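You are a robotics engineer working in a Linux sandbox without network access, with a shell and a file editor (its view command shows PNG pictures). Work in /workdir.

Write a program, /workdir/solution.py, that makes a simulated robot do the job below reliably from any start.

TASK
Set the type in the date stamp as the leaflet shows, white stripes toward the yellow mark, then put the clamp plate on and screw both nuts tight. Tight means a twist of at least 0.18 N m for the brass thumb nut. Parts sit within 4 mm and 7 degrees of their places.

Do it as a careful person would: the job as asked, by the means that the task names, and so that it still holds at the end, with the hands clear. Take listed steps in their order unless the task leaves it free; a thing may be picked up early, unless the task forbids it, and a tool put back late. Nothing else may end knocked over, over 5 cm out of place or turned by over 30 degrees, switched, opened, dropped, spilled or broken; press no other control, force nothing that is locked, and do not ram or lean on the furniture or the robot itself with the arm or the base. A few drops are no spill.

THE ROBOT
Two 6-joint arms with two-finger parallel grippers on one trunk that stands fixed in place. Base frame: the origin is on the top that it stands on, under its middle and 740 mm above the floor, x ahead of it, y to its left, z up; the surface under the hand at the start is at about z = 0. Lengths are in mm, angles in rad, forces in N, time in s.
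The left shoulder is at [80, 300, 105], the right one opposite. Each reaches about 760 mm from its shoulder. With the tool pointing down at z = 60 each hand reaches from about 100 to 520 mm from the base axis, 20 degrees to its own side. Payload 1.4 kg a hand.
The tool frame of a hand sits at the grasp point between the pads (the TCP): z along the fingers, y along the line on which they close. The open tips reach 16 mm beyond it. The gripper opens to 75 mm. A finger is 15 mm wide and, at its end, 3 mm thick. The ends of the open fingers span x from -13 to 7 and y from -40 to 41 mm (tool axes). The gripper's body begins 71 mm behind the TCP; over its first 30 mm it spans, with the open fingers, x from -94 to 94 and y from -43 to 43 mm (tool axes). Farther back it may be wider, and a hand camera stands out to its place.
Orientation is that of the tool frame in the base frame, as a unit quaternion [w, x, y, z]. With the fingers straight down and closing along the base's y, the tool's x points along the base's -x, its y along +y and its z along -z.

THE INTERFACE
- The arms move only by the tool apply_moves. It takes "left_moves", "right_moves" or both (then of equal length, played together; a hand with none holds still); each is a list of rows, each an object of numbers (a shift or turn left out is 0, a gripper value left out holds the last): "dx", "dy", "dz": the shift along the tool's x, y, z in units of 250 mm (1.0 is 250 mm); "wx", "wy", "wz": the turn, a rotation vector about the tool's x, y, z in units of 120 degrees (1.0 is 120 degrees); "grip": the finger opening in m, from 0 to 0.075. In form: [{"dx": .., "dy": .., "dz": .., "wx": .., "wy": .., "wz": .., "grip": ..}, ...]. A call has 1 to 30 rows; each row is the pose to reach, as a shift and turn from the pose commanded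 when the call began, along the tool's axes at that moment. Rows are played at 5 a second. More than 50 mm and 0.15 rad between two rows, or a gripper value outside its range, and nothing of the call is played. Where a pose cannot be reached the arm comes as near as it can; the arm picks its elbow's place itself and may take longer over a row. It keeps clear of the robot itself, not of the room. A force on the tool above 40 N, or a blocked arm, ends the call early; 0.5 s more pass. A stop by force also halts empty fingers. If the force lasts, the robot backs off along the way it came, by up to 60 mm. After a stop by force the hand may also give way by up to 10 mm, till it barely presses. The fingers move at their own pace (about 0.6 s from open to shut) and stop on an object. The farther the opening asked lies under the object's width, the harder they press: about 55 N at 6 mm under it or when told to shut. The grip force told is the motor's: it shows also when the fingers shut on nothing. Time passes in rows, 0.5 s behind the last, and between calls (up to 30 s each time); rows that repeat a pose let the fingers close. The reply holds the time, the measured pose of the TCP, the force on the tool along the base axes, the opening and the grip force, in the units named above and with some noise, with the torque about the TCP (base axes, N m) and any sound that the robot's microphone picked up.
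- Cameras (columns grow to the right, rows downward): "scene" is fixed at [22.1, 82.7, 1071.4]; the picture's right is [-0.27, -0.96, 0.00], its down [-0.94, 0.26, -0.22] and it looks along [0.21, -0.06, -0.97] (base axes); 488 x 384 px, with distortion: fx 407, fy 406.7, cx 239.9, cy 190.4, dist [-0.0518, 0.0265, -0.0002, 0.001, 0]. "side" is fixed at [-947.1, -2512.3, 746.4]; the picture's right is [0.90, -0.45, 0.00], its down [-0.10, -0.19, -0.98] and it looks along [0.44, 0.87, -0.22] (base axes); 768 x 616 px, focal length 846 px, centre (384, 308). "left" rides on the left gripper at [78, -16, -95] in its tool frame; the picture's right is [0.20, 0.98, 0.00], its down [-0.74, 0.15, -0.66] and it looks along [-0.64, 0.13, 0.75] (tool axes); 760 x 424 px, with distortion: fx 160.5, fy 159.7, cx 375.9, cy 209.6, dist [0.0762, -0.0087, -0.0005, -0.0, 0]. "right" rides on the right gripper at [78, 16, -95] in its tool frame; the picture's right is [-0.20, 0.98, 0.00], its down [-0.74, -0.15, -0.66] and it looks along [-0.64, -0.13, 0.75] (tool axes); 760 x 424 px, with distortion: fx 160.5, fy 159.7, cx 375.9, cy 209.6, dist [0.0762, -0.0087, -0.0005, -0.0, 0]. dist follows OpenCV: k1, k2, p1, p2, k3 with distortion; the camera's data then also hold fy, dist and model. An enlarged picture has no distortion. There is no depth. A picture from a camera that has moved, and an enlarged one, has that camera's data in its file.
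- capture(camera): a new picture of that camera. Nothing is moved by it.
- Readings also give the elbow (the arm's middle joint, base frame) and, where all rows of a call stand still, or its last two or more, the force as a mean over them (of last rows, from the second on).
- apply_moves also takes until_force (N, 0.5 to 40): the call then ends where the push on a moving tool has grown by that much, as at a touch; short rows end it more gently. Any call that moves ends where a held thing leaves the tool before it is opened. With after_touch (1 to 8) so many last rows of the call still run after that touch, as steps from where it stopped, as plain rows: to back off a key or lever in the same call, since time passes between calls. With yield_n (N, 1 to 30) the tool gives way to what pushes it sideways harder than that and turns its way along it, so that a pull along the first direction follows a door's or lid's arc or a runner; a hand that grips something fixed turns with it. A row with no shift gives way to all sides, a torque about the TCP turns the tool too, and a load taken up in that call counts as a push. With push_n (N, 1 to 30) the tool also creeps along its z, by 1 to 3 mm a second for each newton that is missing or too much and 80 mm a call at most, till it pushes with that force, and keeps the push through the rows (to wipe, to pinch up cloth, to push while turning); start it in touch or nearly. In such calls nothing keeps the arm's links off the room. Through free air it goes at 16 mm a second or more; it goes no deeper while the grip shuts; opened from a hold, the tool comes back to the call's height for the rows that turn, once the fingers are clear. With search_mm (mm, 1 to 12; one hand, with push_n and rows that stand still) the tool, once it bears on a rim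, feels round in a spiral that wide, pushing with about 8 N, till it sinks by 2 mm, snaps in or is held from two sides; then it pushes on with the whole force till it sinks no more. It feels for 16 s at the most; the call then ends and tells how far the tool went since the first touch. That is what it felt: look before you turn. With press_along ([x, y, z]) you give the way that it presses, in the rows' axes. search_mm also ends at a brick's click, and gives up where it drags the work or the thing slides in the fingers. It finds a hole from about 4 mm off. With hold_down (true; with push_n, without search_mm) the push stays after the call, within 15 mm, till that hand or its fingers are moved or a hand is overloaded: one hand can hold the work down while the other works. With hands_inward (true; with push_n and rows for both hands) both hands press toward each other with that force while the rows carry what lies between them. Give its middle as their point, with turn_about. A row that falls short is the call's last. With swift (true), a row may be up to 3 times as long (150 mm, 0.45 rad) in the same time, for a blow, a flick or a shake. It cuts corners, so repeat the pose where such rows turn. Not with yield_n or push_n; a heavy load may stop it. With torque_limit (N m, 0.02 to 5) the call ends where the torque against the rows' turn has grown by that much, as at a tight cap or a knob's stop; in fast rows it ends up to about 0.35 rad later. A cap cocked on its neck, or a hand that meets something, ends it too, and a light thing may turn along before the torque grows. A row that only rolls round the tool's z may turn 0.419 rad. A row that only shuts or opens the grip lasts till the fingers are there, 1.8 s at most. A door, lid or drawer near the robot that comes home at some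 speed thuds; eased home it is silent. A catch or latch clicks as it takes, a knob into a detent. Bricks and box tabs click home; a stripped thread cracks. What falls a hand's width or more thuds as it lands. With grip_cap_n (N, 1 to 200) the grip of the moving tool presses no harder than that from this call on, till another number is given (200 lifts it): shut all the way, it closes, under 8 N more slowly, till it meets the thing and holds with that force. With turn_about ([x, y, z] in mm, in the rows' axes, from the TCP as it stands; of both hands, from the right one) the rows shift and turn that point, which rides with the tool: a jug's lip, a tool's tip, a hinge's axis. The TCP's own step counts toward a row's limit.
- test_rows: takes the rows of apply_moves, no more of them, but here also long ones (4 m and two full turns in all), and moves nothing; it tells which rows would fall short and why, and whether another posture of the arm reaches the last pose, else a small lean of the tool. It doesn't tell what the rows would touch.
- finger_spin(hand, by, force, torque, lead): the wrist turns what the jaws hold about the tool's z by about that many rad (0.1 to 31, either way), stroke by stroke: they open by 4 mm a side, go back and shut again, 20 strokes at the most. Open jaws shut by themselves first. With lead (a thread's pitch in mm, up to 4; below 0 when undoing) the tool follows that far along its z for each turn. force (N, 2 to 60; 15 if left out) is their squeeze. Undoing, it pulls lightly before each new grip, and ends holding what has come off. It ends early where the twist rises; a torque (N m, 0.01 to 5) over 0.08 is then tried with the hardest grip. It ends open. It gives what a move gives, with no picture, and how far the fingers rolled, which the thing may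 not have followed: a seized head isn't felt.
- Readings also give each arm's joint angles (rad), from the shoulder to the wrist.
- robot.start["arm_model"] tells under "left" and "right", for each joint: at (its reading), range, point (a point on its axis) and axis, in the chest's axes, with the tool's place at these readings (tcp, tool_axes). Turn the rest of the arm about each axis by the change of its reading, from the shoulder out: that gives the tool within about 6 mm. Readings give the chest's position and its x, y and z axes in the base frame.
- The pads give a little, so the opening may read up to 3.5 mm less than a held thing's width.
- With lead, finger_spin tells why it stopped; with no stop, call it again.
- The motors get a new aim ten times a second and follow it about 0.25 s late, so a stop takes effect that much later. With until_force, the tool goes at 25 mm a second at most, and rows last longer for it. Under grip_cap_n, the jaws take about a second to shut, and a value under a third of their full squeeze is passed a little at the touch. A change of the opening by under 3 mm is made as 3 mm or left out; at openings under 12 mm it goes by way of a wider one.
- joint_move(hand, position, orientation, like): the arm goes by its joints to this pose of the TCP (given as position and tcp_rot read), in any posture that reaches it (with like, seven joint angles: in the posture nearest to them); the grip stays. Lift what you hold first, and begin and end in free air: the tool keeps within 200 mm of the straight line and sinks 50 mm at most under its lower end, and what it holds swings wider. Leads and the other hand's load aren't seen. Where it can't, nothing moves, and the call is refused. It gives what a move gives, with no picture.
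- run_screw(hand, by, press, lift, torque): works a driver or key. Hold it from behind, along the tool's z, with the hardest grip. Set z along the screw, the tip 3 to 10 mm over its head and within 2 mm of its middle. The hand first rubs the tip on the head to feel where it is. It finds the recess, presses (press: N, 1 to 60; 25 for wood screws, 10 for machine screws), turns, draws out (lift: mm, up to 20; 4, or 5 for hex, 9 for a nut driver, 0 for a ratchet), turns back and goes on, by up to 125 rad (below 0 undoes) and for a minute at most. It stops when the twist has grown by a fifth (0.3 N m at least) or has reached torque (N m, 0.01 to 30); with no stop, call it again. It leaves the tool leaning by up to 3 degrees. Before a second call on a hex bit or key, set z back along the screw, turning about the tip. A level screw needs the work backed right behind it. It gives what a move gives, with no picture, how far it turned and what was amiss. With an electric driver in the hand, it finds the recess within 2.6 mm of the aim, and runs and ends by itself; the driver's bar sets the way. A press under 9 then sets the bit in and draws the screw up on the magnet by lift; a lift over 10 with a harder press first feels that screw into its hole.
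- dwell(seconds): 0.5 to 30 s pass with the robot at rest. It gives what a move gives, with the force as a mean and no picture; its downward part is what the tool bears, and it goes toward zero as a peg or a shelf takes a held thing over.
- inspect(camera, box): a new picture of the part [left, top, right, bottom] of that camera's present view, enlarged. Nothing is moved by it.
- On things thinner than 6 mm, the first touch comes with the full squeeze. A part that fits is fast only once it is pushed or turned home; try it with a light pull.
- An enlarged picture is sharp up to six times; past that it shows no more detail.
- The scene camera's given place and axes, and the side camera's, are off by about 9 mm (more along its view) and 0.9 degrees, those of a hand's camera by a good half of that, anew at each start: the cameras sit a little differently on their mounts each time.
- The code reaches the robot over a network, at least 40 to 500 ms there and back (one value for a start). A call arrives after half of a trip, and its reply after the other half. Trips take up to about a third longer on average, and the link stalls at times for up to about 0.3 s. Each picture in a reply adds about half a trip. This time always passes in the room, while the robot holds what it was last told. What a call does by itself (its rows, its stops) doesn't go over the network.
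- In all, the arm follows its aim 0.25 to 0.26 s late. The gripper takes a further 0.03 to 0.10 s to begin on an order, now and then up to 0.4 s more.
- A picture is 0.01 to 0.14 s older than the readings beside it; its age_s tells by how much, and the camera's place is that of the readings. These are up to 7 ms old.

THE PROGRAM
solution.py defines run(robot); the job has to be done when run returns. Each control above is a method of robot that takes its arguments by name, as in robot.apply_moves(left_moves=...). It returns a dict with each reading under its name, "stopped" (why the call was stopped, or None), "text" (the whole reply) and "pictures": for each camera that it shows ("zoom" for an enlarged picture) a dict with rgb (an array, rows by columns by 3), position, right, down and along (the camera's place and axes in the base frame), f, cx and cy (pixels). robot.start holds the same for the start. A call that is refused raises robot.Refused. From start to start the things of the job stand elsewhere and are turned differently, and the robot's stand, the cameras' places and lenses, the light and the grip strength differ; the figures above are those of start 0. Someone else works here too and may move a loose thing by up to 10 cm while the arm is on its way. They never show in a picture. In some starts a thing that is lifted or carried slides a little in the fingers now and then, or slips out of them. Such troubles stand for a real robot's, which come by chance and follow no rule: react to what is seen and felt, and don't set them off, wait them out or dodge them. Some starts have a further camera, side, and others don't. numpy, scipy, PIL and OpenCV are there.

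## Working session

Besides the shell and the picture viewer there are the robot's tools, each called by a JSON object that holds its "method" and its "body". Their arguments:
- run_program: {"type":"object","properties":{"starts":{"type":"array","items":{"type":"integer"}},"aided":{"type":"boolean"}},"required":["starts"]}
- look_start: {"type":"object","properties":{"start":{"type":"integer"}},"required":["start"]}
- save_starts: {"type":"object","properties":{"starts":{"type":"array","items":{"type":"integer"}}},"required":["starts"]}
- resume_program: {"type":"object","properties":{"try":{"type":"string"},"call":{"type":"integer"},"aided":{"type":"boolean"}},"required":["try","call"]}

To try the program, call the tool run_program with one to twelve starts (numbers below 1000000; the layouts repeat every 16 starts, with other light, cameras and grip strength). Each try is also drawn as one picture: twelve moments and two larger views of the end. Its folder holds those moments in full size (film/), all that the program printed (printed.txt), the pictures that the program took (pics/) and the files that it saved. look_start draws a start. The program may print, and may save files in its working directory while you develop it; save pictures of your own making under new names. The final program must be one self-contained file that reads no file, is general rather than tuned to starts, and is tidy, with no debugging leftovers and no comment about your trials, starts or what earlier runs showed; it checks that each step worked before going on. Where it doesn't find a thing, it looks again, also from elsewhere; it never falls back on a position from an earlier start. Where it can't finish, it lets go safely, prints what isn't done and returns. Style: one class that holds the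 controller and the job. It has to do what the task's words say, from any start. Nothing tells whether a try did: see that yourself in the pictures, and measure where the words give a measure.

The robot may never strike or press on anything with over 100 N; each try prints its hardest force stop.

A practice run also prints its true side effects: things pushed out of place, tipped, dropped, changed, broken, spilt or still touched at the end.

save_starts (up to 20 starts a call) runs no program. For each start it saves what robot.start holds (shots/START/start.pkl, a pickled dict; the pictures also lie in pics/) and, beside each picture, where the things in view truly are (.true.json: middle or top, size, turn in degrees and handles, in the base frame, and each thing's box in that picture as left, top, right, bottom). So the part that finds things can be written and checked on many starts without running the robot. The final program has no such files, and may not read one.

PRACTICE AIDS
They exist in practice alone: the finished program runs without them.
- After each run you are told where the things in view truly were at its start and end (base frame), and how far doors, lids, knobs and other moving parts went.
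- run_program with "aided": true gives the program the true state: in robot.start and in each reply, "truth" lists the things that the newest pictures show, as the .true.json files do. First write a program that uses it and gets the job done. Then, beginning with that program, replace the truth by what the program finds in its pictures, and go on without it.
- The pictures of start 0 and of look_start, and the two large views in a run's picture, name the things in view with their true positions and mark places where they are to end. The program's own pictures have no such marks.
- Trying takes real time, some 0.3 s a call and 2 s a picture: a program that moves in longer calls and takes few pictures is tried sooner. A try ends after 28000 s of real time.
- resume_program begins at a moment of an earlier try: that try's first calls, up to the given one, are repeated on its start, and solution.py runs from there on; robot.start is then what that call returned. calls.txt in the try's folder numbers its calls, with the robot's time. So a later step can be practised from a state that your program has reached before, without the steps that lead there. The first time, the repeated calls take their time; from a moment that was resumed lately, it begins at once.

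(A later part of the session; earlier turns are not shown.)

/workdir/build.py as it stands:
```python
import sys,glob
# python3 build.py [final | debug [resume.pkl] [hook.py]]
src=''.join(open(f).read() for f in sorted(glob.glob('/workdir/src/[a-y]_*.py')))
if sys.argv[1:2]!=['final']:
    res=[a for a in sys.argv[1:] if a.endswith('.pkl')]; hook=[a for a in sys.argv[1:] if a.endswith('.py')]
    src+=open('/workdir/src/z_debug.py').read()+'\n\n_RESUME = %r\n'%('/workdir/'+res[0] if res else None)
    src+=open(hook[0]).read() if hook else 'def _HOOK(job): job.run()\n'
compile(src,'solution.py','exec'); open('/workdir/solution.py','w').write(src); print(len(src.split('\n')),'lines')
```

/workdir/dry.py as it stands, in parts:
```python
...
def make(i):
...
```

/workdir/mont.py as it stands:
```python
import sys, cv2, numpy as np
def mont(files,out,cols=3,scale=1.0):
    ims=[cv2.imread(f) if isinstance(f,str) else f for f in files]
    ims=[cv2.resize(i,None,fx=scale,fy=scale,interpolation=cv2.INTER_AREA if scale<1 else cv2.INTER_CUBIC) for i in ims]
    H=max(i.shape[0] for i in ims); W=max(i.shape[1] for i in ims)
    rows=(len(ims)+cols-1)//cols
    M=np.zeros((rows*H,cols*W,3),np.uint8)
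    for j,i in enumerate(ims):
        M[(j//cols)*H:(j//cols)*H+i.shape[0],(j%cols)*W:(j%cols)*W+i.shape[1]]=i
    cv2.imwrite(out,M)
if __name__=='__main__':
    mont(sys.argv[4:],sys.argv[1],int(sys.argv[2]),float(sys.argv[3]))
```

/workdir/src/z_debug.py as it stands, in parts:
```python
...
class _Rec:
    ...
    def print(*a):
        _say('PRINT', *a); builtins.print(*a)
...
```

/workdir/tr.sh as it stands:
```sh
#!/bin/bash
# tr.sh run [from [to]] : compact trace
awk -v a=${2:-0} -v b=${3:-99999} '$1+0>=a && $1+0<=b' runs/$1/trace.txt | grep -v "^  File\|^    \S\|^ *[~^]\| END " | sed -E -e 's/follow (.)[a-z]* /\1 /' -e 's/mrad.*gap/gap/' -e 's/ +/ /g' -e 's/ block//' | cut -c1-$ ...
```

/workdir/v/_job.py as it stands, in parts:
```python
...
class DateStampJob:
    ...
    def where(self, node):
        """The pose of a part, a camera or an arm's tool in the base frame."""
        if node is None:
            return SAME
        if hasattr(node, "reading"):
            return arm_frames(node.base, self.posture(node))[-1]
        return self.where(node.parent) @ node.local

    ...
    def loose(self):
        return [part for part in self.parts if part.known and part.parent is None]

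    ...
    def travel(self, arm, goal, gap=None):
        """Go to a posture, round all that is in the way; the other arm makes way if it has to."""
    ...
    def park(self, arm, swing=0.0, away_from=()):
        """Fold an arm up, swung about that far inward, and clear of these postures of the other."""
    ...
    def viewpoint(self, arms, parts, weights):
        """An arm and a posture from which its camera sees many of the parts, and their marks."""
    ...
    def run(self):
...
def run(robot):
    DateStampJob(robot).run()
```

```bash
cd /workdir; cat off.py | head -40; cat > dry2.py <<'EOF'
# random rigid variations of the known layouts, kinematic dry run
import dry
from dry import *
base_truth=dry.truth
def variant(i,seed):
    rng=np.random.default_rng(seed); tr=base_truth(i)
    for _ in range(500):
        a=rng.uniform(-.3,.3); d=rng.uniform(-70,70,2); Rm=np.array([[np.cos(a),-np.sin(a)],[np.sin(a),np.cos(a)]]); out=[]; ok=True
        for t in tr:
            t=dict(t); c=Rm@(np.array(t['centre'][:2])-(280,50))+(280,50)+d; t['centre']=[*c,t['centre'][2]]
            small=not any(k in t['name'] for k in('leaflet','holder','plate'))
            t['yaw']=t['yaw']+np.degrees(a)+(rng.uniform(-180,180) if small else 0); out.append(t)
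            if 'leaflet' in t['name']:
                continue
            pts=c[None] if small else c+np.outer([-1,-.5,0,.5,1],122*np.array([np.cos(np.radians(t['yaw'])),np.sin(np.radians(t['yaw']))]))
            for p in pts:
                r=[np.hypot(p[0]-60,p[1]-s*300) for s in(1,-1)]
                if min(r)<130 or min(r)>(700 if small else 560) or np.hypot(*p)<115 or p[0]<-20: ok=False
        if ok: return out
    return tr
for seed in range(int(sys.argv[1]),int(sys.argv[2])):
    i=seed%16; tr=variant(i,seed); dry.truth=lambda k:tr
    t0=time.time(); j,R=make(i); j.random=np.random.default_rng(seed)
    try:
        for a in j.arms: j.park(a)
        for a in j.arms*2: st=j.viewpoint([a],j.loose(),np.ones(len(j.loose()))); j.travel(a,st.posture,75); j.park(a)
        h=j.where(j.holder); j.survey=lambda:None; j.run()
    except RuntimeError as e: print('FAIL',e)
    print('#',seed,i,'sim %.0f cpu %.0f'%(R.t,time.time()-t0),'holder',h[:2,3].round(),np.degrees(np.arctan2(h[1,0],h[0,0])).round(),len(j.moves),' '.join(j.moves),flush=True)
EOF
python3 build.py; (nice -n 19 python3 dry2.py 0 96 > d3.txt 2>&1 &) ; sleep 45; cat d3.txt
```

```text
# offline helpers: fake robot that crops a stored picture
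import sys,pickle,glob,json,numpy as np,cv2,time
import types
def load(parts='ab'):
    src=''.join(open(f).read() for f in sorted(glob.glob('/workdir/src/[%s]_*.py'%parts)))
    m=types.ModuleType('job'); open('/workdir/v/_job.py','w').write(src); exec(compile(src,'/workdir/v/_job.py','exec'),m.__dict__); return m
np.set_printoptions(precision=2,suppress=True,linewidth=170)
class Fake:
    def __init__(s,start): s.start=start; s.next=None
    def inspect(s,camera,box):
        if s.next is not None: return {'pictures':{'zoom':s.next}}
        p=s.start['pictures'][camera]; K=np.array([[p['f'],0,p['cx']],[0,p['fy'],p['cy']],[0,0,1]])
        return {'pictures':{'zoom':dict(p,rgb=cv2.undistort(p['rgb'],K,np.array(p['dist'],float)))}}
def truth(i):
    t=json.load(open(glob.glob(f'/workdir/shots/{i%16}/pics/*scene*.true.json')[0])); return t['things'] if isinstance(t,dict) else t
def show(view,fits=(),scale=1):
    im=np.clip(view.rgb,0,255).astype(np.uint8)[...,::-1].copy()
    for f in fits:
        if f is not None:
            for p in f.outline.pixel: cv2.circle(im,(int(p[0]*16),int(p[1]*16)),14,(0,255,0),-1,cv2.LINE_AA,4)
    return im
2027 lines
The type is set and both nuts are tight.
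# 0 0 sim 461 cpu 6 holder [ 347. -100.] 23.0 22 redday:r0 redmon:l11 redmon:r0 redyea:r42 redyea:r0 redwor:l11 blueda:r0 bluemo:r0 bluemo:r0 blueye:l0 blueye:r0 bluewo:r24 bluewo:r0 DRAG:l25 [-31.  74.  -0.] clampp:l19 clampp:r0 nut1:r0 r27/0 r36/0 nut2:r12 r27/11 r27/11
The type is set and both nuts are tight.
# 1 1 sim 421 cpu 5 holder [ 278. -109.] -4.0 19 redday:r0 redmon:r11 redmon:r0 redyea:r0 redwor:r0 blueda:r11 bluemo:r0 bluemo:r0 blueye:r0 bluewo:r12 bluewo:r0 DRAG:l25 [-57.  57.  -0.] clampp:l10 nut1:l0 l27/0 r36/0 nut2:r0 r27/0 r35/0
The type is set and both nuts are tight.
# 2 2 sim 390 cpu 4 holder [346. 108.] -138.0 18 redday:l11 redmon:l0 redyea:l12 redwor:l0 DRAG:l40 [-57. -57.  -0.] blueda:l42 blueda:l0 bluemo:l11 blueye:l24 blueye:l0 bluewo:l0 clampp:l0 nut1:l0 l27/0 l35/0 nut2:l0 l27/0 l35/0
The type is set and both nuts are tight.
# 3 3 sim 528 cpu 9 holder [359.  76.] 89.0 23 redday:l11 redmon:r11 redmon:l0 redyea:r24 redyea:l0 redwor:r24 redwor:l0 blueda:r11 blueda:l0 bluemo:l0 bluemo:l0 DRAG:r48 [-80.   0.  -0.] blueye:r42 blueye:l0 bluewo:l24 bluewo:l0 clampp:r20 nut1:r0 r27/0 r35/0 nut2:l0 l27/0 l35/0
The type is set and both nuts are tight.
# 4 4 sim 405 cpu 4 holder [342. 183.] -131.0 18 redday:l0 redmon:l11 redyea:l11 redwor:l11 blueda:l0 bluemo:r0 bluemo:l0 blueye:l11 blueye:l0 bluewo:r11 bluewo:l0 clampp:l0 nut1:l0 l27/0 l35/0 nut2:l0 l27/0 l35/0
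The type is set and both nuts are tight.
# 5 5 sim 460 cpu 5 holder [191.  27.] 79.0 20 redday:r0 redmon:l0 redyea:r42 redyea:r0 redwor:l0 blueda:l24 blueda:l0 bluemo:r0 bluemo:r0 blueye:l12 blueye:l0 bluewo:r24 bluewo:r0 clampp:r0 nut1:r0 r27/0 r35/0 nut2:r12 r27/12 l35/0
The type is set and both nuts are tight.
# 6 6 sim 406 cpu 3 holder [310.  23.] -125.0 17 redday:l11 redmon:l12 redyea:r42 redyea:l0 redwor:l0 blueda:l0 bluemo:r0 bluemo:l0 blueye:l11 bluewo:l0 clampp:l0 nut1:l0 l27/0 l34/0 nut2:r0 r27/0 l35/0
```

{"method": "run_program", "body": {"starts": [87,90,91,94,95,84,88,92]}}

```text
start 87: the program ran to its end; ended at 757 s after 619 calls; force stops 0; side effects: none; picture: runs/033_start87/film.png
truly, at the start (base frame, mm): type holder middle [383.0, -32.0, 24.0], turned -178.0 degrees; red word block middle [651.0, -168.0, 17.0], turned 151.0 degrees; red day block middle [194.0, -153.0, 17.0], turned -83.0 degrees; red month block middle [497.0, 130.0, 17.0], turned 163.0 degrees; red year block middle [91.0, 24.0, 17.0], turned 91.0 degrees; blue word block middle [304.0, -192.0, 17.0], turned -168.0 degrees; blue day block middle [317.0, 137.0, 17.0], turned 40.0 degrees; blue month block middle [-11.0, -107.0, 17.0], turned -124.0 degrees; blue year block middle [634.0, 89.0, 17.0], turned -45.0 degrees; clamp plate middle [414.0, -128.0, 4.0], turned -179.0 degrees; brass thumb nut middle [722.0, -10.0, 7.0], turned -40.0 degrees; brass thumb nut middle [206.0, -30.0, 7.0], turned 167.0 degrees; date stamp leaflet middle [383.0, -343.0, 133.0], turned -177.0 degrees
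truly, at the end (base frame, mm): type holder middle [383.0, -32.0, 24.0], turned -178.0 degrees; red word block middle [342.0, -49.0, 37.0], turned -178.0 degrees; red day block middle [375.0, -47.0, 37.0], turned -178.0 degrees; red month block middle [399.0, -46.0, 37.0], turned -178.0 degrees; red year block middle [431.0, -45.0, 37.0], turned -178.0 degrees; blue word block middle [341.0, -19.0, 37.0], turned -178.0 degrees; blue day block middle [374.0, -17.0, 37.0], turned -178.0 degrees; blue month block middle [398.0, -16.0, 37.0], turned -178.0 degrees; blue year block middle [430.0, -15.0, 37.0], turned -178.0 degrees; clamp plate middle [382.0, -33.0, 34.0], turned -178.0 degrees; brass thumb nut middle [723.0, -16.0, 7.0], turned -32.0 degrees; brass thumb nut middle [206.0, -30.0, 7.0], turned 167.0 degrees; date stamp leaflet middle [383.0, -343.0, 133.0], turned -177.0 degrees
Trouble: the red year block doesn't go into its slot.
Giving up: the nut 1 isn't in its place.
Not done: nut 1, nut 2.
sim 757 s, wall 1112 s, 619 calls

start 90: the program ran to its end; ended at 780 s after 523 calls; force stops 0; side effects: none; picture: runs/033_start90/film.png
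truly, at the start (base frame, mm): type holder middle [264.0, 221.0, 24.0], turned 50.0 degrees; red word block middle [554.0, 233.0, 17.0], turned 2.0 degrees; red day block middle [304.0, 111.0, 17.0], turned 35.0 degrees; red month block middle [421.0, 265.0, 17.0], turned -147.0 degrees; red year block middle [382.0, 333.0, 17.0], turned 17.0 degrees; blue word block middle [214.0, 25.0, 17.0], turned 72.0 degrees; blue day block middle [605.0, 275.0, 17.0], turned 11.0 degrees; blue month block middle [162.0, 68.0, 17.0], turned -74.0 degrees; blue year block middle [478.0, 456.0, 17.0], turned 49.0 degrees; clamp plate middle [433.0, 122.0, 4.0], turned 41.0 degrees; brass thumb nut middle [444.0, 372.0, 7.0], turned -178.0 degrees; brass thumb nut middle [172.0, -30.0, 7.0], turned 164.0 degrees; date stamp leaflet middle [506.0, -30.0, 133.0], turned -135.0 degrees
truly, at the end (base frame, mm): type holder middle [264.0, 221.0, 24.0], turned 50.0 degrees; red word block middle [279.0, 262.0, 37.0], turned 49.0 degrees; red day block middle [258.0, 237.0, 37.0], turned 49.0 degrees; red month block middle [243.0, 219.0, 37.0], turned 50.0 degrees; red year block middle [222.0, 195.0, 37.0], turned 50.0 degrees; blue word block middle [302.0, 244.0, 37.0], turned 49.0 degrees; blue day block middle [281.0, 219.0, 37.0], turned 50.0 degrees; blue month block middle [266.0, 201.0, 37.0], turned 50.0 degrees; blue year block middle [245.0, 176.0, 37.0], turned 50.0 degrees; clamp plate middle [264.0, 222.0, 34.0], turned 50.0 degrees; brass thumb nut middle [197.0, 141.0, 45.0], turned -47.0 degrees; brass thumb nut middle [331.0, 300.0, 45.0], turned -142.0 degrees; date stamp leaflet middle [506.0, -30.0, 133.0], turned -135.0 degrees
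The type is set and both nuts are tight.
sim 780 s, wall 1223 s, 523 calls

start 91: the program ran to its end; ended at 799 s after 569 calls; force stops 0; side effects: none; picture: runs/033_start91/film.png
truly, at the start (base frame, mm): type holder middle [319.0, 165.0, 24.0], turned -91.0 degrees; red word block middle [299.0, 436.0, 17.0], turned -69.0 degrees; red day block middle [564.0, -104.0, 17.0], turned 165.0 degrees; red month block middle [350.0, 510.0, 17.0], turned 149.0 degrees; red year block middle [486.0, -47.0, 17.0], turned -132.0 degrees; blue word block middle [207.0, -209.0, 17.0], turned -113.0 degrees; blue day block middle [414.0, 340.0, 17.0], turned 74.0 degrees; blue month block middle [407.0, 8.0, 17.0], turned -143.0 degrees; blue year block middle [183.0, 207.0, 17.0], turned -14.0 degrees; clamp plate middle [417.0, 180.0, 4.0], turned 83.0 degrees; brass thumb nut middle [230.0, 123.0, 7.0], turned 42.0 degrees; brass thumb nut middle [493.0, 212.0, 7.0], turned 117.0 degrees; date stamp leaflet middle [629.0, 150.0, 133.0], turned -90.0 degrees
truly, at the end (base frame, mm): type holder middle [319.0, 165.0, 24.0], turned -90.0 degrees; red word block middle [334.0, 124.0, 37.0], turned -90.0 degrees; red day block middle [334.0, 156.0, 37.0], turned -90.0 degrees; red month block middle [334.0, 180.0, 37.0], turned -90.0 degrees; red year block middle [334.0, 212.0, 37.0], turned -90.0 degrees; blue word block middle [304.0, 124.0, 37.0], turned -90.0 degrees; blue day block middle [304.0, 157.0, 37.0], turned -90.0 degrees; blue month block middle [304.0, 180.0, 37.0], turned -90.0 degrees; blue year block middle [304.0, 212.0, 37.0], turned -90.0 degrees; clamp plate middle [319.0, 164.0, 34.0], turned -90.0 degrees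; brass thumb nut middle [320.0, 269.0, 45.0], turned -106.0 degrees; brass thumb nut middle [319.0, 61.0, 45.0], turned 172.0 degrees; date stamp leaflet middle [629.0, 150.0, 133.0], turned -90.0 degrees
The type is set and both nuts are tight.
sim 799 s, wall 1265 s, 569 calls

start 94: the program ran to its end; ended at 918 s after 666 calls; force stops 0; side effects: none; picture: runs/033_start94/film.png
truly, at the start (base frame, mm): type holder middle [329.0, 166.0, 24.0], turned -135.0 degrees; red word block middle [474.0, 499.0, 17.0], turned -97.0 degrees; red day block middle [169.0, 245.0, 17.0], turned -35.0 degrees; red month block middle [438.0, 341.0, 17.0], turned -10.0 degrees; red year block middle [115.0, 121.0, 17.0], turned 54.0 degrees; blue word block middle [239.0, -74.0, 17.0], turned -125.0 degrees; blue day block middle [655.0, 198.0, 17.0], turned 113.0 degrees; blue month block middle [264.0, -224.0, 17.0], turned -110.0 degrees; blue year block middle [270.0, 394.0, 17.0], turned -39.0 degrees; clamp plate middle [372.0, 88.0, 4.0], turned -137.0 degrees; brass thumb nut middle [604.0, 442.0, 7.0], turned -95.0 degrees; brass thumb nut middle [313.0, 274.0, 7.0], turned 135.0 degrees; date stamp leaflet middle [486.0, -55.0, 133.0], turned -127.0 degrees
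truly, at the end (base frame, mm): type holder middle [330.0, 166.0, 24.0], turned -134.0 degrees; red word block middle [312.0, 126.0, 37.0], turned -134.0 degrees; red day block middle [335.0, 149.0, 37.0], turned -134.0 degrees; red month block middle [351.0, 166.0, 37.0], turned -134.0 degrees; red year block middle [374.0, 189.0, 37.0], turned -134.0 degrees; blue word block middle [291.0, 147.0, 37.0], turned -134.0 degrees; blue day block middle [314.0, 170.0, 37.0], turned -134.0 degrees; blue month block middle [330.0, 187.0, 37.0], turned -134.0 degrees; blue year block middle [353.0, 210.0, 37.0], turned -134.0 degrees; clamp plate middle [330.0, 165.0, 34.0], turned 46.0 degrees; brass thumb nut middle [402.0, 240.0, 45.0], turned -38.0 degrees; brass thumb nut middle [257.0, 91.0, 45.0], turned 105.0 degrees; date stamp leaflet middle [486.0, -55.0, 133.0], turned -127.0 degrees
Trouble: a pose is out of the left arm's reach.
Trouble: the blue month block doesn't go into its slot.
Trouble: the blue year block doesn't go into its slot.
Trouble: the clamp plate isn't where it was.
The type is set and both nuts are tight.
sim 918 s, wall 1446 s, 666 calls

start 95: the program ran to its end; ended at 805 s after 573 calls; force stops 0; side effects: none; picture: runs/033_start95/film.png
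truly, at the start (base frame, mm): type holder middle [294.0, 296.0, 24.0], turned -65.0 degrees; red word block middle [483.0, 168.0, 17.0], turned 37.0 degrees; red day block middle [111.0, -100.0, 17.0], turned -27.0 degrees; red month block middle [414.0, 351.0, 17.0], turned 51.0 degrees; red year block middle [89.0, 140.0, 17.0], turned 142.0 degrees; blue word block middle [268.0, 83.0, 17.0], turned 135.0 degrees; blue day block middle [460.0, 314.0, 17.0], turned -85.0 degrees; blue month block middle [217.0, 222.0, 17.0], turned 76.0 degrees; blue year block middle [676.0, 283.0, 17.0], turned 94.0 degrees; clamp plate middle [329.0, 24.0, 4.0], turned -127.0 degrees; brass thumb nut middle [508.0, 235.0, 7.0], turned -58.0 degrees; brass thumb nut middle [201.0, 55.0, 7.0], turned -67.0 degrees; date stamp leaflet middle [480.0, -57.0, 133.0], turned -136.0 degrees
truly, at the end (base frame, mm): type holder middle [294.0, 295.0, 24.0], turned -65.0 degrees; red word block middle [324.0, 265.0, 37.0], turned -65.0 degrees; red day block middle [310.0, 294.0, 37.0], turned -65.0 degrees; red month block middle [300.0, 316.0, 37.0], turned -65.0 degrees; red year block middle [286.0, 345.0, 37.0], turned -65.0 degrees; blue word block middle [298.0, 251.0, 37.0], turned -65.0 degrees; blue day block middle [283.0, 281.0, 37.0], turned -65.0 degrees; blue month block middle [273.0, 302.0, 37.0], turned -65.0 degrees; blue year block middle [260.0, 331.0, 37.0], turned -65.0 degrees; clamp plate middle [293.0, 295.0, 34.0], turned -65.0 degrees; brass thumb nut middle [250.0, 390.0, 45.0], turned 172.0 degrees; brass thumb nut middle [338.0, 201.0, 45.0], turned -32.0 degrees; date stamp leaflet middle [480.0, -57.0, 133.0], turned -136.0 degrees
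Trouble: the blue day block has been moved.
Trouble: the clamp plate isn't in the fingers as it should be.
Trouble: the left arm stopped short.
Trouble: nut 2 didn't take the thread.
The type is set and both nuts are tight.
sim 805 s, wall 1259 s, 573 calls

start 84: the program ran to its end; ended at 972 s after 518 calls; force stops 0; side effects: none; picture: runs/033_start84/film.png
truly, at the start (base frame, mm): type holder middle [300.0, 200.0, 24.0], turned -141.0 degrees; red word block middle [495.0, 552.0, 17.0], turned 70.0 degrees; red day block middle [80.0, 54.0, 17.0], turned -46.0 degrees; red month block middle [543.0, 298.0, 17.0], turned -178.0 degrees; red year block middle [213.0, -67.0, 17.0], turned 87.0 degrees; blue word block middle [263.0, -110.0, 17.0], turned 85.0 degrees; blue day block middle [484.0, 333.0, 17.0], turned -57.0 degrees; blue month block middle [69.0, -141.0, 17.0], turned 86.0 degrees; blue year block middle [474.0, 488.0, 17.0], turned 127.0 degrees; clamp plate middle [412.0, 177.0, 4.0], turned -139.0 degrees; brass thumb nut middle [420.0, 434.0, 7.0], turned 153.0 degrees; brass thumb nut middle [239.0, 300.0, 7.0], turned 22.0 degrees; date stamp leaflet middle [546.0, 69.0, 133.0], turned -134.0 degrees
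truly, at the end (base frame, mm): type holder middle [300.0, 200.0, 24.0], turned -141.0 degrees; red word block middle [277.0, 163.0, 37.0], turned -141.0 degrees; red day block middle [302.0, 183.0, 37.0], turned -141.0 degrees; red month block middle [321.0, 197.0, 37.0], turned -141.0 degrees; red year block middle [346.0, 217.0, 37.0], turned -141.0 degrees; blue word block middle [258.0, 185.0, 37.0], turned -141.0 degrees; blue day block middle [283.0, 206.0, 37.0], turned -141.0 degrees; blue month block middle [302.0, 220.0, 37.0], turned -141.0 degrees; blue year block middle [326.0, 240.0, 37.0], turned -141.0 degrees; clamp plate middle [299.0, 200.0, 34.0], turned -141.0 degrees; brass thumb nut middle [219.0, 134.0, 45.0], turned 77.0 degrees; brass thumb nut middle [380.0, 265.0, 45.0], turned 145.0 degrees; date stamp leaflet middle [546.0, 69.0, 133.0], turned -134.0 degrees
The type is set and both nuts are tight.
sim 972 s, wall 1441 s, 518 calls

start 88: the program ran to its end; ended at 1078 s after 845 calls; force stops 0; side effects: none; picture: runs/033_start88/film.png
truly, at the start (base frame, mm): type holder middle [252.0, 220.0, 24.0], turned -178.0 degrees; red word block middle [345.0, 345.0, 17.0], turned -37.0 degrees; red day block middle [269.0, -150.0, 17.0], turned -23.0 degrees; red month block middle [339.0, 415.0, 17.0], turned 143.0 degrees; red year block middle [413.0, 317.0, 17.0], turned -19.0 degrees; blue word block middle [145.0, 26.0, 17.0], turned -90.0 degrees; blue day block middle [536.0, 379.0, 17.0], turned -167.0 degrees; blue month block middle [194.0, -31.0, 17.0], turned 152.0 degrees; blue year block middle [588.0, 426.0, 17.0], turned -28.0 degrees; clamp plate middle [441.0, 57.0, 4.0], turned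 46.0 degrees; brass thumb nut middle [527.0, 290.0, 7.0], turned -5.0 degrees; brass thumb nut middle [293.0, 16.0, 7.0], turned -46.0 degrees; date stamp leaflet middle [551.0, -56.0, 133.0], turned -135.0 degrees
truly, at the end (base frame, mm): type holder middle [251.0, 220.0, 24.0], turned -178.0 degrees; red word block middle [209.0, 203.0, 37.0], turned -178.0 degrees; red day block middle [242.0, 204.0, 37.0], turned -179.0 degrees; red month block middle [266.0, 205.0, 37.0], turned -179.0 degrees; red year block middle [298.0, 206.0, 37.0], turned -179.0 degrees; blue word block middle [208.0, 233.0, 37.0], turned -178.0 degrees; blue day block middle [241.0, 234.0, 37.0], turned -178.0 degrees; blue month block middle [264.0, 234.0, 37.0], turned -178.0 degrees; blue year block middle [296.0, 236.0, 37.0], turned -179.0 degrees; clamp plate middle [251.0, 219.0, 34.0], turned -179.0 degrees; brass thumb nut middle [147.0, 217.0, 45.0], turned 86.0 degrees; brass thumb nut middle [355.0, 223.0, 45.0], turned 170.0 degrees; date stamp leaflet middle [551.0, -56.0, 133.0], turned -135.0 degrees
Trouble: the blue month block isn't where it was.
Trouble: the blue year block wasn't gripped as planned.
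The type is set and both nuts are tight.
sim 1078 s, wall 1597 s, 845 calls

start 92: the program ran to its end; ended at 474 s after 428 calls; force stops 0; side effects: none; picture: runs/033_start92/film.png
truly, at the start (base frame, mm): type holder middle [116.0, -144.0, 24.0], turned 172.0 degrees; red word block middle [150.0, -6.0, 17.0], turned 123.0 degrees; red day block middle [168.0, -221.0, 17.0], turned 119.0 degrees; red month block middle [135.0, 120.0, 17.0], turned 163.0 degrees; red year block middle [235.0, -321.0, 17.0], turned -62.0 degrees; blue word block middle [345.0, -209.0, 17.0], turned -148.0 degrees; blue day block middle [316.0, 261.0, 17.0], turned -150.0 degrees; blue month block middle [203.0, 108.0, 17.0], turned 71.0 degrees; blue year block middle [228.0, 457.0, 17.0], turned -54.0 degrees; clamp plate middle [281.0, 87.0, 4.0], turned 82.0 degrees; brass thumb nut middle [390.0, 326.0, 7.0], turned -111.0 degrees; brass thumb nut middle [284.0, -128.0, 7.0], turned 15.0 degrees; date stamp leaflet middle [529.0, 50.0, 133.0], turned -90.0 degrees
truly, at the end (base frame, mm): type holder middle [116.0, -144.0, 24.0], turned 172.0 degrees; red word block middle [73.0, -154.0, 37.0], turned 172.0 degrees; red day block middle [106.0, -158.0, 37.0], turned 172.0 degrees; red month block middle [129.0, -161.0, 37.0], turned 172.0 degrees; red year block middle [161.0, -166.0, 37.0], turned 172.0 degrees; blue word block middle [77.0, -124.0, 37.0], turned 173.0 degrees; blue day block middle [110.0, -128.0, 37.0], turned 172.0 degrees; blue month block middle [133.0, -132.0, 37.0], turned 172.0 degrees; blue year block middle [165.0, -136.0, 37.0], turned 172.0 degrees; clamp plate middle [117.0, -145.0, 34.0], turned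 -8.0 degrees; brass thumb nut middle [390.0, 326.0, 7.0], turned -111.0 degrees; brass thumb nut middle [120.0, -49.0, 7.0], turned 106.0 degrees; date stamp leaflet middle [529.0, 50.0, 133.0], turned -90.0 degrees
Trouble: the stud isn't where it should be.
Trouble: nut 1 didn't take the thread.
Trouble: nut 1 didn't take the thread.
Trouble: the stud isn't where it should be.
Trouble: nut 1 didn't take the thread.
Trouble: the stud isn't where it should be.
Trouble: the stud isn't where it should be.
Trouble: nut 1 didn't take the thread.
Trouble: the stud isn't where it should be.
Giving up: the nut 1 isn't in its place.
Not done: nut 1, nut 2.
sim 474 s, wall 783 s, 428 calls
```

```bash
cd /workdir; grep -c "^#" d3.txt; grep -v "^#\|The type is set" d3.txt | sort | uniq -c | sort -rn | head -20; n=$(grep "INSTALL nut 1" runs/033_start87/trace.txt | head -1 | awk '{print $1}'); W=150 ./tr.sh 033_start87 $n $((n+26)) | grep -v " fit "
```

```text
96
     18 Trouble: no way to handle the blue year block was found.
      2 Not done: blue year block, blue word block, clamp plate, nut 1, nut 2.
      2 Giving up: the blue year block isn't in its place.
      1 Trouble: there is no room to take the red day block.
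      1 Trouble: there is no room to take the blue month block.
 415 p150 417.0 holder right True [ 385.7 -29.6 0.2 0.1 0.2 -177.6]
 415 p150 417.0 miss clamp plate [-0. 0.21 0.07 0. -0.03 0.01]
 415 p150 417.0 INSTALL nut 1 call 415 offsets [array([-0.1, 0.3, -0.8, 0.4, 0.7, 4.5]), array([ 0.3, -0.2, 0.3, -0.3, -1.7, 7. ])]
 415 p150 417.0 plan nut 1 None
 415 p150 417.0 > drag nut 1
 415 p150 417.0 > park right
 416 p150 424.2 r [ 270.8 -268.9 182. ] err [-0.6 -0.8 2.4] gap 72.4 F [2.5, 1.1, 3.2] M -0.05
 417 p150 427.9 l [712.7 -5.9 58.3] err [-0.3 0.9 4.2] gap 0.0 F [-14.5, 7.7, -1.3] M -0.11
 418 p151 427.9 identify brass [728. -5. 12.] nut 1 [725.7 -7. 0.2 -0. -0.1 -0. ] 0
 418 p151 427.9 look left nut 1 True [725.7 -7. 0.2 -0. -0.1 -0. ] facing 0
 419 p151 429.8 l [712.3 -6.3 29.7] err [ 0.3 -1.1 1.4] gap 0.0 F [0.6, -0.7, 1.9] M -0.07
 423 p151 432.9 settle left [-0.7 4. 1.8] [-0.3 -0.1 0.1] lag [ 5. 14. -2. 1. -11. -6.]
 424 p151 434.6 l [712.7 -7.5 24.5] err [ 0.7 -2.3 5.2] gap 0.0 F [5.2, -2.3, 1.0] M -0.03
 425 p151 438.4 l [635.6 -35.9 13.9] err [-2.5 -0.1 -5.4] gap 0.0 F [5.5, -4.1, -1.5] M -0.05
 426 p151 439.8 l [636.2 -36.5 55.9] err [ 0.6 -0.6 -3. ] gap 0.0 F [-3.7, 3.2, -2.4] M -0.07
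 426 p151 439.8 > search
 426 p151 439.8 > discover scene
 428 p153 439.8 identify brass [724. -8. 12.] nut 1 [724.4 -8.1 -0. 0. 0. -0. ] 0
 428 p153 439.8 plan nut 1 None
 428 p153 439.8 > drag nut 1
 430 p153 453.9 l [713.4 0.2 54.2] err [-0.8 -0.9 0.2] gap 0.0 F [5.8, -3.3, 1.1] M 0.01
 431 p154 453.9 identify brass [725. -6. 12.] nut 1 [724.2 -7.8 0.1 -0. -0. -0. ] 0
 431 p154 453.9 look left nut 1 True [724.2 -7.8 0.1 -0. -0. -0. ] facing 0
 432 p154 455.8 l [713.2 0.1 25.6] err [-0.8 -1.3 -2.5] gap 0.0 F [-8.7, 4.3, 1.2] M 0.01
 433 p154 456.5 settle left [-0.7 0.2 -1.3] [0.4 0.1 0. ] lag [ -2. 13. -12. 1. 4. -5.]
 434 p154 457.7 l [718. 0.2 25.2] err [ 4. -1.3 6.1] gap 0.0 F [1.4, -1.1, 0.9] M 0.01
 435 p154 461.7 l [639.1 33.5 13.4] err [-1. 1.5 -5.7] gap 0.0 F [7.8, -2.7, -0.9] M -0.04
 436 p154 463.0 l [639.6 33.5 56.4] err [ 0.5 -0. -2. ] gap 0.0 F [-2.4, 1.0, -1.6] M -0.05
 436 p154 463.0 > search
 436 p154 463.0 > discover scene
 438 p156 463.0 identify brass [723. -7. 12.] nut 1 [723.3 -7. -0. -0. 0. 0. ] 0
 438 p156 463.0 plan nut 1 None
 438 p156 463.0 > drag nut 1
 439 p156 470.1 l [711.8 1.3 57.4] err [-1.3 -0.9 3.4] gap 0.0 F [-5.0, 1.9, 1.7] M 0.08
 440 p157 470.1 identify brass [722. -1. 12.] nut 1 [723.3 -6.9 0.1 -0. 0. 0. ] 0
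 440 p157 470.1 look left nut 1 True [723.3 -6.9 0.1 -0. 0. 0. ] facing 0
 441 p157 472.0 l [712.3 1.4 27.7] err [-0.8 -0.8 -0.3] gap 0.0 F [-3.9, 2.5, 1.4] M 0.06
```

```bash
cd /workdir; n=$(grep "INSTALL nut 1" runs/033_start92/trace.txt | head -1 | awk '{print $1}'); W=140 ./tr.sh 033_start92 $((n+8)) $((n+62))
```

```text
 329 p137 331.3 r [ 282.9 -137.1 28.6] err [ 0.4 -0. 1.7] gap 24.3 F [0.2, -0.1, -3.0] M 0.0
 330 p137 332.5 r [ 283.5 -137.7 62.5] err [ 1. -0.5 1.6] gap 24.3 F [-0.6, 1.2, -3.6] M -0.02
 331 p138 332.5 fit nut 1 right sup 0.94 share 0.72 surp 0.1 [-0.3 0.2 0.2 -0. -0. 0. ]
 331 p138 332.5 hold [ 0.2 -0.1 18.2 89.9 155.8 -0.1]
 331 p138 332.5 plan nut 1 {'seated': np.True_, 'place': array([-104.5, 0. , 38. , -0. , -0. , -120. ])}
 331 p138 332.5 > start_nut right
 333 p138 340.9 r [ 215.1 -164.5 100.9] err [-1.2 1.1 0.3] gap 24.3 F [-0.8, 1.4, 0.1] M -0.09
 334 p139 340.9 fit clamp plate right sup 0.98 share 0.32 surp 1.3 [ 1.4 -0.9 -0.8 -0.2 -0.1 0.1]
 334 p139 340.9 holder right True [ 114. -146.3 0.4 -0. -0.2 169.6]
 335 p140 340.9 fit nut 1 right sup 0.94 share 0.72 surp 0.0 [-0.1 0.1 0.1 0.2 0.1 -0. ]
 335 p140 340.9 hold [ 0.2 -0.2 18.1 89.8 155.7 -0.2]
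 336 p141 340.9 fit stud right sup 0.60 share 0.60 surp 1.4 [-0.1 1. -0.5 0.1 -0. -0.1]
 336 p141 340.9 look right stud False [-104.5 0. 0. 0. 0. 0. ] facing 0
 336 p141 340.9 PRINT Trouble: the stud isn't where it should be.
 336 p141 340.9 > recover left
 336 p141 340.9 > recover right
 336 p141 340.9 plan nut 1 {'seated': np.True_, 'place': array([-104.5, 0. , 38. , -0. , -0. , -105. ])}
 336 p141 340.9 > start_nut right
 337 p141 342.2 r [ 215.8 -166.8 98.8] err [-0.9 -1.3 -1.7] gap 24.3 F [-0.9, 0.9, 0.4] M -0.04
 338 p142 342.2 fit clamp plate right sup 0.99 share 0.53 surp 0.9 [ 0.9 -0.6 -0. -0.1 0. -0.2]
 338 p142 342.2 holder right True [ 114.1 -146.4 0.4 -0. -0.2 169.6]
 339 p143 342.2 fit nut 1 right sup 0.94 share 0.72 surp 0.0 [-0. 0.1 0.1 0.1 0.1 -0. ]
 339 p143 342.2 hold [ 0.2 -0.2 18.1 89.8 155.6 -0.2]
 340 p144 342.2 fit stud right sup 0.64 share 0.62 surp 0.7 [ 0.2 0.7 -0.3 0. -0. -0.1]
 340 p144 342.2 look right stud True [-104.5 -0. 0. 0. 0. 0. ] facing 0
 341 p144 343.8 r [ 216.2 -166.5 93.2] err [-0.6 -0.8 1.5] gap 24.3 F [0.4, 2.7, 1.3] M -0.07
 342 p145 343.8 fit stud right sup 0.60 share 0.62 surp 0.2 [-0.2 -0.2 -0.3 -0. -0. -0. ]
 342 p145 343.8 look right stud False [-104.5 -0. 0. 0. 0. 0. ] facing 0
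 343 p145 345.7 r [ 216.8 -165.7 68.8] err [ 0.2 0. -0.7] gap 24.3 F [0.8, -0.4, 1.8] M 0.01
 343 p145 345.7 settle right [-0.2 0.1 -0.7] [0. 0. 0.1] lag [ 2. -6. -5. 5. 9. 4.]
 344 p145 346.9 r [ 216.1 -166.8 65.3] err [-0.4 -1.2 3.9] gap 24.3 F [-0.6, 0.0, 8.6] M 0.05
 344 p145 346.9 miss nut 1 [ 0.25 1.27 8.89 0.15 -0.13 0.02]
 345 p145 350.3 r [ 217.9 -166. 66. ] err [ 1.3 -0.3 4.5] gap 24.3 F [-0.7, -2.6, 1.9] M 0.02
 345 p145 350.3 miss nut 1 [-1.47 0.09 9.53 0.03 0.34 -0.2 ]
 346 p145 353.9 r [ 218.7 -163.8 65.6] err [2.1 1.9 4.2] gap 24.3 F [1.5, 1.6, 3.1] M -0.02
 346 p145 353.9 miss nut 1 [-1.95 -2.61 9.16 -1.24 0.65 -0.22]
 347 p145 357.3 r [ 218.8 -163.7 65.8] err [-0.1 -0.3 1.9] gap 24.3 F [-3.0, -2.3, 1.4] M 0.07
 348 p145 360.5 r [ 217.9 -163.3 66.1] err [-1.3 0.4 2.5] gap 24.3 F [1.9, 2.7, 1.5] M 0.08
 348 p145 360.5 TURN False 27 twist 0.08 [0.1, 0.07, 0.08] z 18.1
 349 p145 361.3 r [ 217.2 -163.4 73.1] err [-0.8 -0.1 1. ] gap 24.3 F [-1.3, 0.2, -2.9] M 0.03
 349 p145 361.3 PRINT Trouble: nut 1 didn't take the thread.
 349 p145 361.3 > recover left
 349 p145 361.3 > recover right
 350 p145 362.3 r [ 218.4 -162.7 90.8] err [1.2 0.7 0.8] gap 24.3 F [-0.3, 0.4, -1.2] M -0.01
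 350 p145 362.3 plan nut 1 {'seated': np.True_, 'place': array([-104.5, 0. , 38. , -0. , -0. , -135. ])}
 350 p145 362.3 > start_nut right
 352 p145 368.5 r [ 216.7 -166.2 101.4] err [-0.2 -0.4 0.9] gap 24.3 F [-0.1, -2.0, -1.8] M -0.07
 353 p146 368.5 fit clamp plate right sup 0.99 share 0.51 surp 1.5 [-1.1 0.6 0.4 0.1 0.2 0.3]
 353 p146 368.5 holder right True [ 114.2 -146.5 0.4 -0. -0.3 169.6]
 354 p147 368.5 fit nut 1 right sup 0.91 share 0.72 surp 0.0 [-0. 0. 0.1 -0.1 0. -0. ]
 354 p147 368.5 hold [ 0.3 -0.2 18. 89.8 155.6 -0.2]
 355 p148 368.5 fit stud right sup 0.67 share 0.60 surp 1.1 [-0.1 0.7 -0.4 0. -0. -0.1]
 355 p148 368.5 look right stud True [-104.5 0. 0. 0. 0. 0. ] facing 0
 356 p148 370.0 r [ 216.5 -165.3 90.8] err [-0.3 0.4 -0.7] gap 24.3 F [0.6, 0.1, 1.5] M -0.07
 357 p149 370.0 fit stud right sup 0.64 share 0.62 surp 0.3 [ 0. -0.8 -0.1 -0.1 -0. 0. ]
 357 p149 370.0 look right stud True [-104.5 0. 0. 0. 0. 0. ] facing 0
 358 p149 372.0 r [ 215.9 -165. 69.1] err [-0.7 0.6 -0.2] gap 24.3 F [1.0, -0.6, 0.5] M 0.03
 362 p149 375.4 settle right [-0.2 -0.5 -0. ] [ 0. -0.1 0. ] lag [ 1. -10. 14. -4. 7. 5.]
 363 p149 376.6 r [ 217.1 -165.6 65.9] err [0.6 0.1 4.6] gap 24.3 F [0.0, 2.0, 7.2] M 0.01
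 363 p149 376.6 miss nut 1 [-0.56 -0.16 9.56 0.02 0.08 0.01]
 364 p149 380.2 r [ 218.8 -163.7 66. ] err [2.2 1.9 4.7] gap 24.3 F [0.7, 2.8, 2.6] M -0.04
 364 p149 380.2 miss nut 1 [-2.06 -2.43 9.68 -0.56 0.78 0.25]
 365 p149 381.1 r [ 218.7 -162.4 69.1] err [-0.3 1.2 0.1] gap 24.3 F [-1.9, -1.8, -3.1] M -0.03
 369 p149 384.3 settle right [ 0.2 -0.2 0.1] [ 0.4 0.2 -0.1] lag [-1. 3. 5. 1. 7. -1.]
 370 p149 388.3 r [ 218.5 -165.6 66. ] err [1.9 0. 4.7] gap 24.3 F [1.0, 1.7, 5.0] M 0.0
 370 p149 388.3 miss nut 1 [-2.09 -0.47 9.74 -0.33 0.78 0.01]
 371 p149 391.7 r [ 221.1 -165.1 66.1] err [2.3 0.1 1.8] gap 24.3 F [-2.8, -1.6, -1.1] M 0.03
 372 p149 394.8 r [ 217.4 -167.9 66. ] err [-1.7 -2.4 1.9] gap 24.3 F [2.9, 3.3, 2.2] M 0.07
 372 p149 394.8 TURN False 27 twist 0.07 [0.1, 0.03, 0.07] z 18.0
 373 p149 395.6 r [ 217.3 -168.5 72.2] err [-0.1 -0.6 0.2] gap 24.3 F [0.3, -0.1, -3.3] M 0.05
 373 p149 395.6 PRINT Trouble: nut 1 didn't take the thread.
 373 p149 395.6 > recover left
 373 p149 395.6 > recover right
 374 p149 396.6 r [ 217.5 -168.6 90.1] err [ 0.2 -0.1 0.1] gap 24.3 F [-1.9, 0.4, -3.6] M 0.03
 374 p149 396.6 plan nut 1 {'seated': np.True_, 'place': array([-104.5, 0. , 38. , -0. , -0. , -90. ])}
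 374 p149 396.6 > start_nut right
 376 p149 403.0 r [ 215.2 -165.9 100.5] err [-1.7 -0.2 0.2] gap 24.3 F [1.5, 2.5, 0.8] M -0.06
 377 p150 403.0 fit clamp plate right sup 0.99 share 0.57 surp 0.2 [-0. 0.4 0.3 0.1 -0. 0.1]
 377 p150 403.0 holder right True [ 114.2 -146.5 0.4 -0. -0.3 169.6]
 378 p151 403.0 fit nut 1 right sup 0.94 share 0.72 surp 0.0 [-0. 0. 0. 0. 0.1 -0. ]
 378 p151 403.0 hold [ 0.3 -0.3 18. 89.8 155.5 -0.2]
 379 p152 403.0 fit stud right sup 0.56 share 0.62 surp 0.7 [ 0.4 0.2 0. -0. 0. -0. ]
 379 p152 403.0 look right stud False [-104.5 -0. 0. 0. 0. 0. ] facing 0
 379 p152 403.0 PRINT Trouble: the stud isn't where it should be.
 379 p152 403.0 > recover left
 379 p152 403.0 > recover right
 379 p152 403.0 plan nut 1 {'seated': np.True_, 'place': array([-104.5, 0. , 38. , -0. , -0. , -150. ])}
 379 p152 403.0 > start_nut right
 380 p152 404.4 r [ 216. -164.1 100.1] err [-1. 1.6 -0.2] gap 24.3 F [-2.0, -2.3, -2.4] M 0.05
 381 p153 404.4 fit clamp plate right sup 0.99 share 0.49 surp 0.9 [ 0.7 -0.2 0.1 -0. 0. -0. ]
 381 p153 404.4 holder right True [ 114.4 -146.6 0.4 -0. -0.3 169.6]
 382 p154 404.4 fit nut 1 right sup 0.94 share 0.73 surp 0.0 [-0. -0. -0. -0. 0. -0.]
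 382 p154 404.4 hold [ 0.3 -0.3 18. 89.7 155.5 -0.1]
 383 p155 404.4 fit stud right sup 0.65 share 0.60 surp 0.6 [-0.1 0.4 -0.2 -0. -0. -0.1]
 383 p155 404.4 look right stud True [-104.5 -0. 0. 0. 0. 0. ] facing 0
```

```bash
cd /workdir; cat pv.py; python3 pv.py 033_start92 142 143 144 149 -s0.9
```

```text
# python3 pv.py run p1 p2 ... : montage of pictures (trace numbering) with fitted outlines -> v/m.png
import sys,glob,pickle,cv2,numpy as np
from mont import mont
run=sys.argv[1]; run=run if run.startswith('runs') else 'runs/'+run
fs=sorted(glob.glob(run+'/pics/*_zoom.png'),key=lambda f:int(f.split('/')[-1].split('_')[0]))
log,fits=pickle.load(open(run+'/log.pkl','rb'))
n=sum(e[0]=='inspect' for e in log); fs=fs[len(fs)-n:] if len(fs)>n else fs
ims=[]; plain='-n' in sys.argv; sc=[float(a[2:]) for a in sys.argv if a.startswith('-s')]
for p in [int(a) for a in sys.argv[2:] if a[0]!='-']:
    im=cv2.imread(fs[p-1])
    for k,name,px,ok in ([] if plain else fits or []):
        if k==p:
            for q in px: cv2.circle(im,(int(q[0]*16),int(q[1]*16)),16,(0,255,0) if ok else (255,0,255),-1,cv2.LINE_AA,4)
    cv2.putText(im,'p%d'%p,(5,20),0,0.7,(255,255,255),2); ims.append(im)
print(n,len(fs))
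mont(ims,'v/m.png',min(len(ims),2 if len(ims)<=4 else 3),sc[0] if sc else 1 if len(ims)<=2 else 0.8 if len(ims)<=4 else 0.6)
169 169
```

View /workdir/v/m.png

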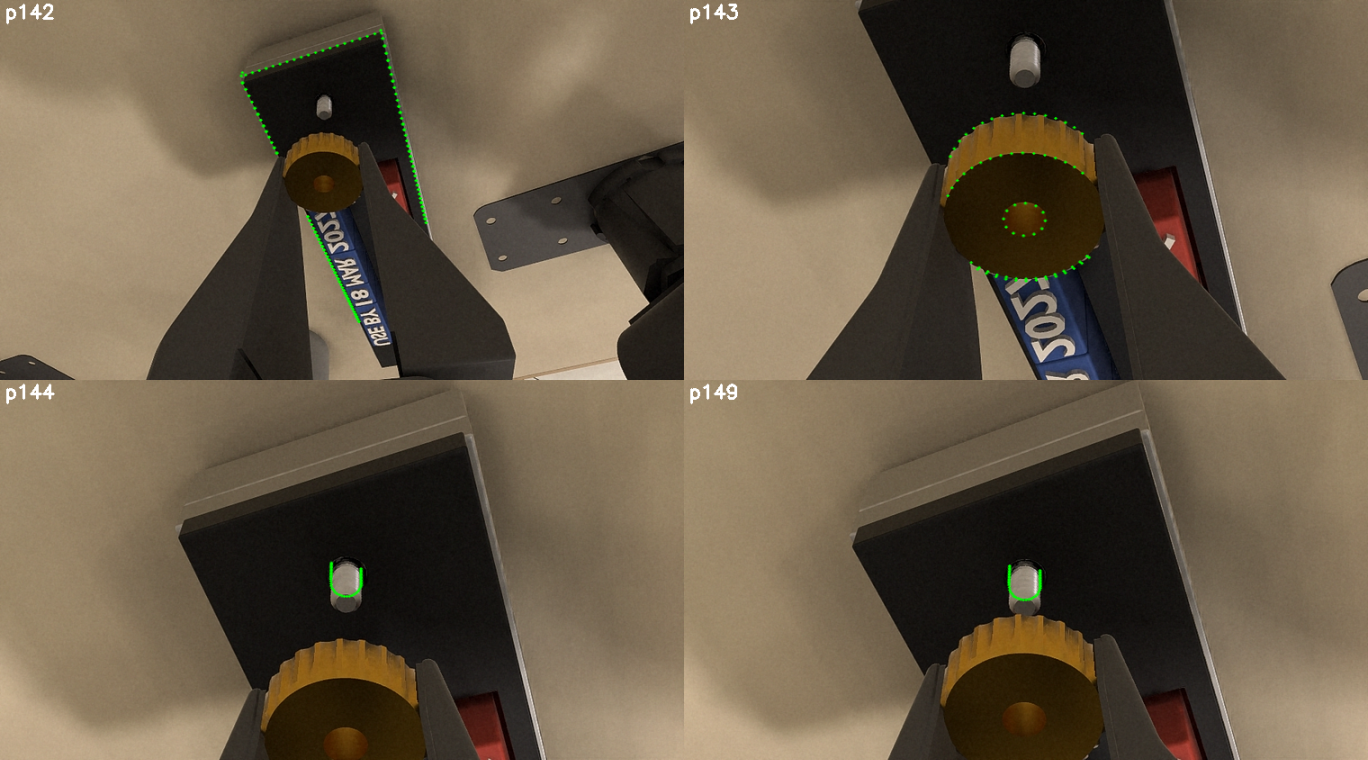

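```bash
cd /workdir; python3 pv.py 033_start92 142 144 -s1; python3 - <<'EOF'
import cv2,numpy as np
im=cv2.imread('/workdir/v/m.png'); print(im.shape)
a=cv2.resize(im[10:190,240:480],None,fx=3,fy=3,interpolation=cv2.INTER_CUBIC)
b=cv2.resize(im[175:283,760+325:760+445],None,fx=5,fy=5,interpolation=cv2.INTER_CUBIC)
m=np.hstack([a,b]); m=(255*(m/255.)**0.7).astype(np.uint8); cv2.imwrite('/workdir/v/m.png',m)
EOF
grep "holder right\|holder left\|fit holder\|fit clamp" runs/033_start92/trace.txt | awk '$1>270 && $1<345' | cut -c1-140
```

```text
169 169
(422, 1520, 3)
 276 p122  276.3     fit holder right sup 0.99 share 0.36 surp 0.3 [-0.3 -0.2  0.6 -0.  -0.   0. ]
 276 p122  276.3    holder right True [ 113.5 -145.9    0.3   -0.    -0.2  169.5]
 280 p124  279.2     fit holder right sup 1.00 share 0.34 surp 0.9 [-0.8  0.3  0.2  0.1 -0.  -0.1]
 280 p124  279.2    holder right True [ 113.8 -145.9    0.3   -0.    -0.2  169.5]
 289 p125  287.3     fit holder right sup 1.00 share 0.44 surp 0.3 [ 0.3 -0.   0.   0.1 -0.1  0.2]
 289 p125  287.3    holder right True [ 113.9 -145.9    0.4   -0.    -0.2  169.5]
 293 p127  293.1     fit holder left sup 0.97 share 0.38 surp 1.9 [-0.8  2.8  1.2  0.1  0.2 -0.1]
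 293 p127  293.1    holder left True [ 113.8 -146.5    0.4   -0.    -0.2  169.5]
 297 p129  300.1     fit clamp plate right sup 0.86 share 0.90 surp 2.4 [-0.4 -2.   3.  -0.3 -0.  -0.2]
 299 p130  301.3     fit clamp plate right sup 0.87 share 0.89 surp 0.6 [-0.3 -0.4  1.3 -0.  -0.1 -0. ]
 305 p131  306.9     fit clamp plate right sup 0.87 share 0.81 surp 0.3 [-0.8 -0.  -0.2  0.  -0.   0. ]
 307 p132  310.4     fit holder right sup 0.95 share 0.42 surp 0.5 [ 0.9  0.6 -0.3  0.1 -0.2 -0.2]
 307 p132  310.4    holder right True [ 113.6 -146.3    0.4   -0.    -0.3  169.5]
 308 p133  310.4     fit clamp plate right sup 0.80 share 0.81 surp 0.1 [ 0.1 -0.   0.1  0.1  0.1 -0. ]
 310 p134  312.6     fit holder right sup 1.00 share 0.39 surp 0.6 [ 0.4 -0.7  0.3 -0.  -0.   0.2]
 321 p135  323.1     fit clamp plate right sup 1.00 share 0.84 surp 2.7 [ 1.2 -1.1  0.6 -0.1  0.1 -0. ]
 321 p135  323.1    holder right True [ 113.9 -146.3    0.4   -0.    -0.3  169.5]
 334 p139  340.9     fit clamp plate right sup 0.98 share 0.32 surp 1.3 [ 1.4 -0.9 -0.8 -0.2 -0.1  0.1]
 334 p139  340.9    holder right True [ 114.  -146.3    0.4   -0.    -0.2  169.6]
 338 p142  342.2     fit clamp plate right sup 0.99 share 0.53 surp 0.9 [ 0.9 -0.6 -0.  -0.1  0.  -0.2]
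 338 p142  342.2    holder right True [ 114.1 -146.4    0.4   -0.    -0.2  169.6]
```

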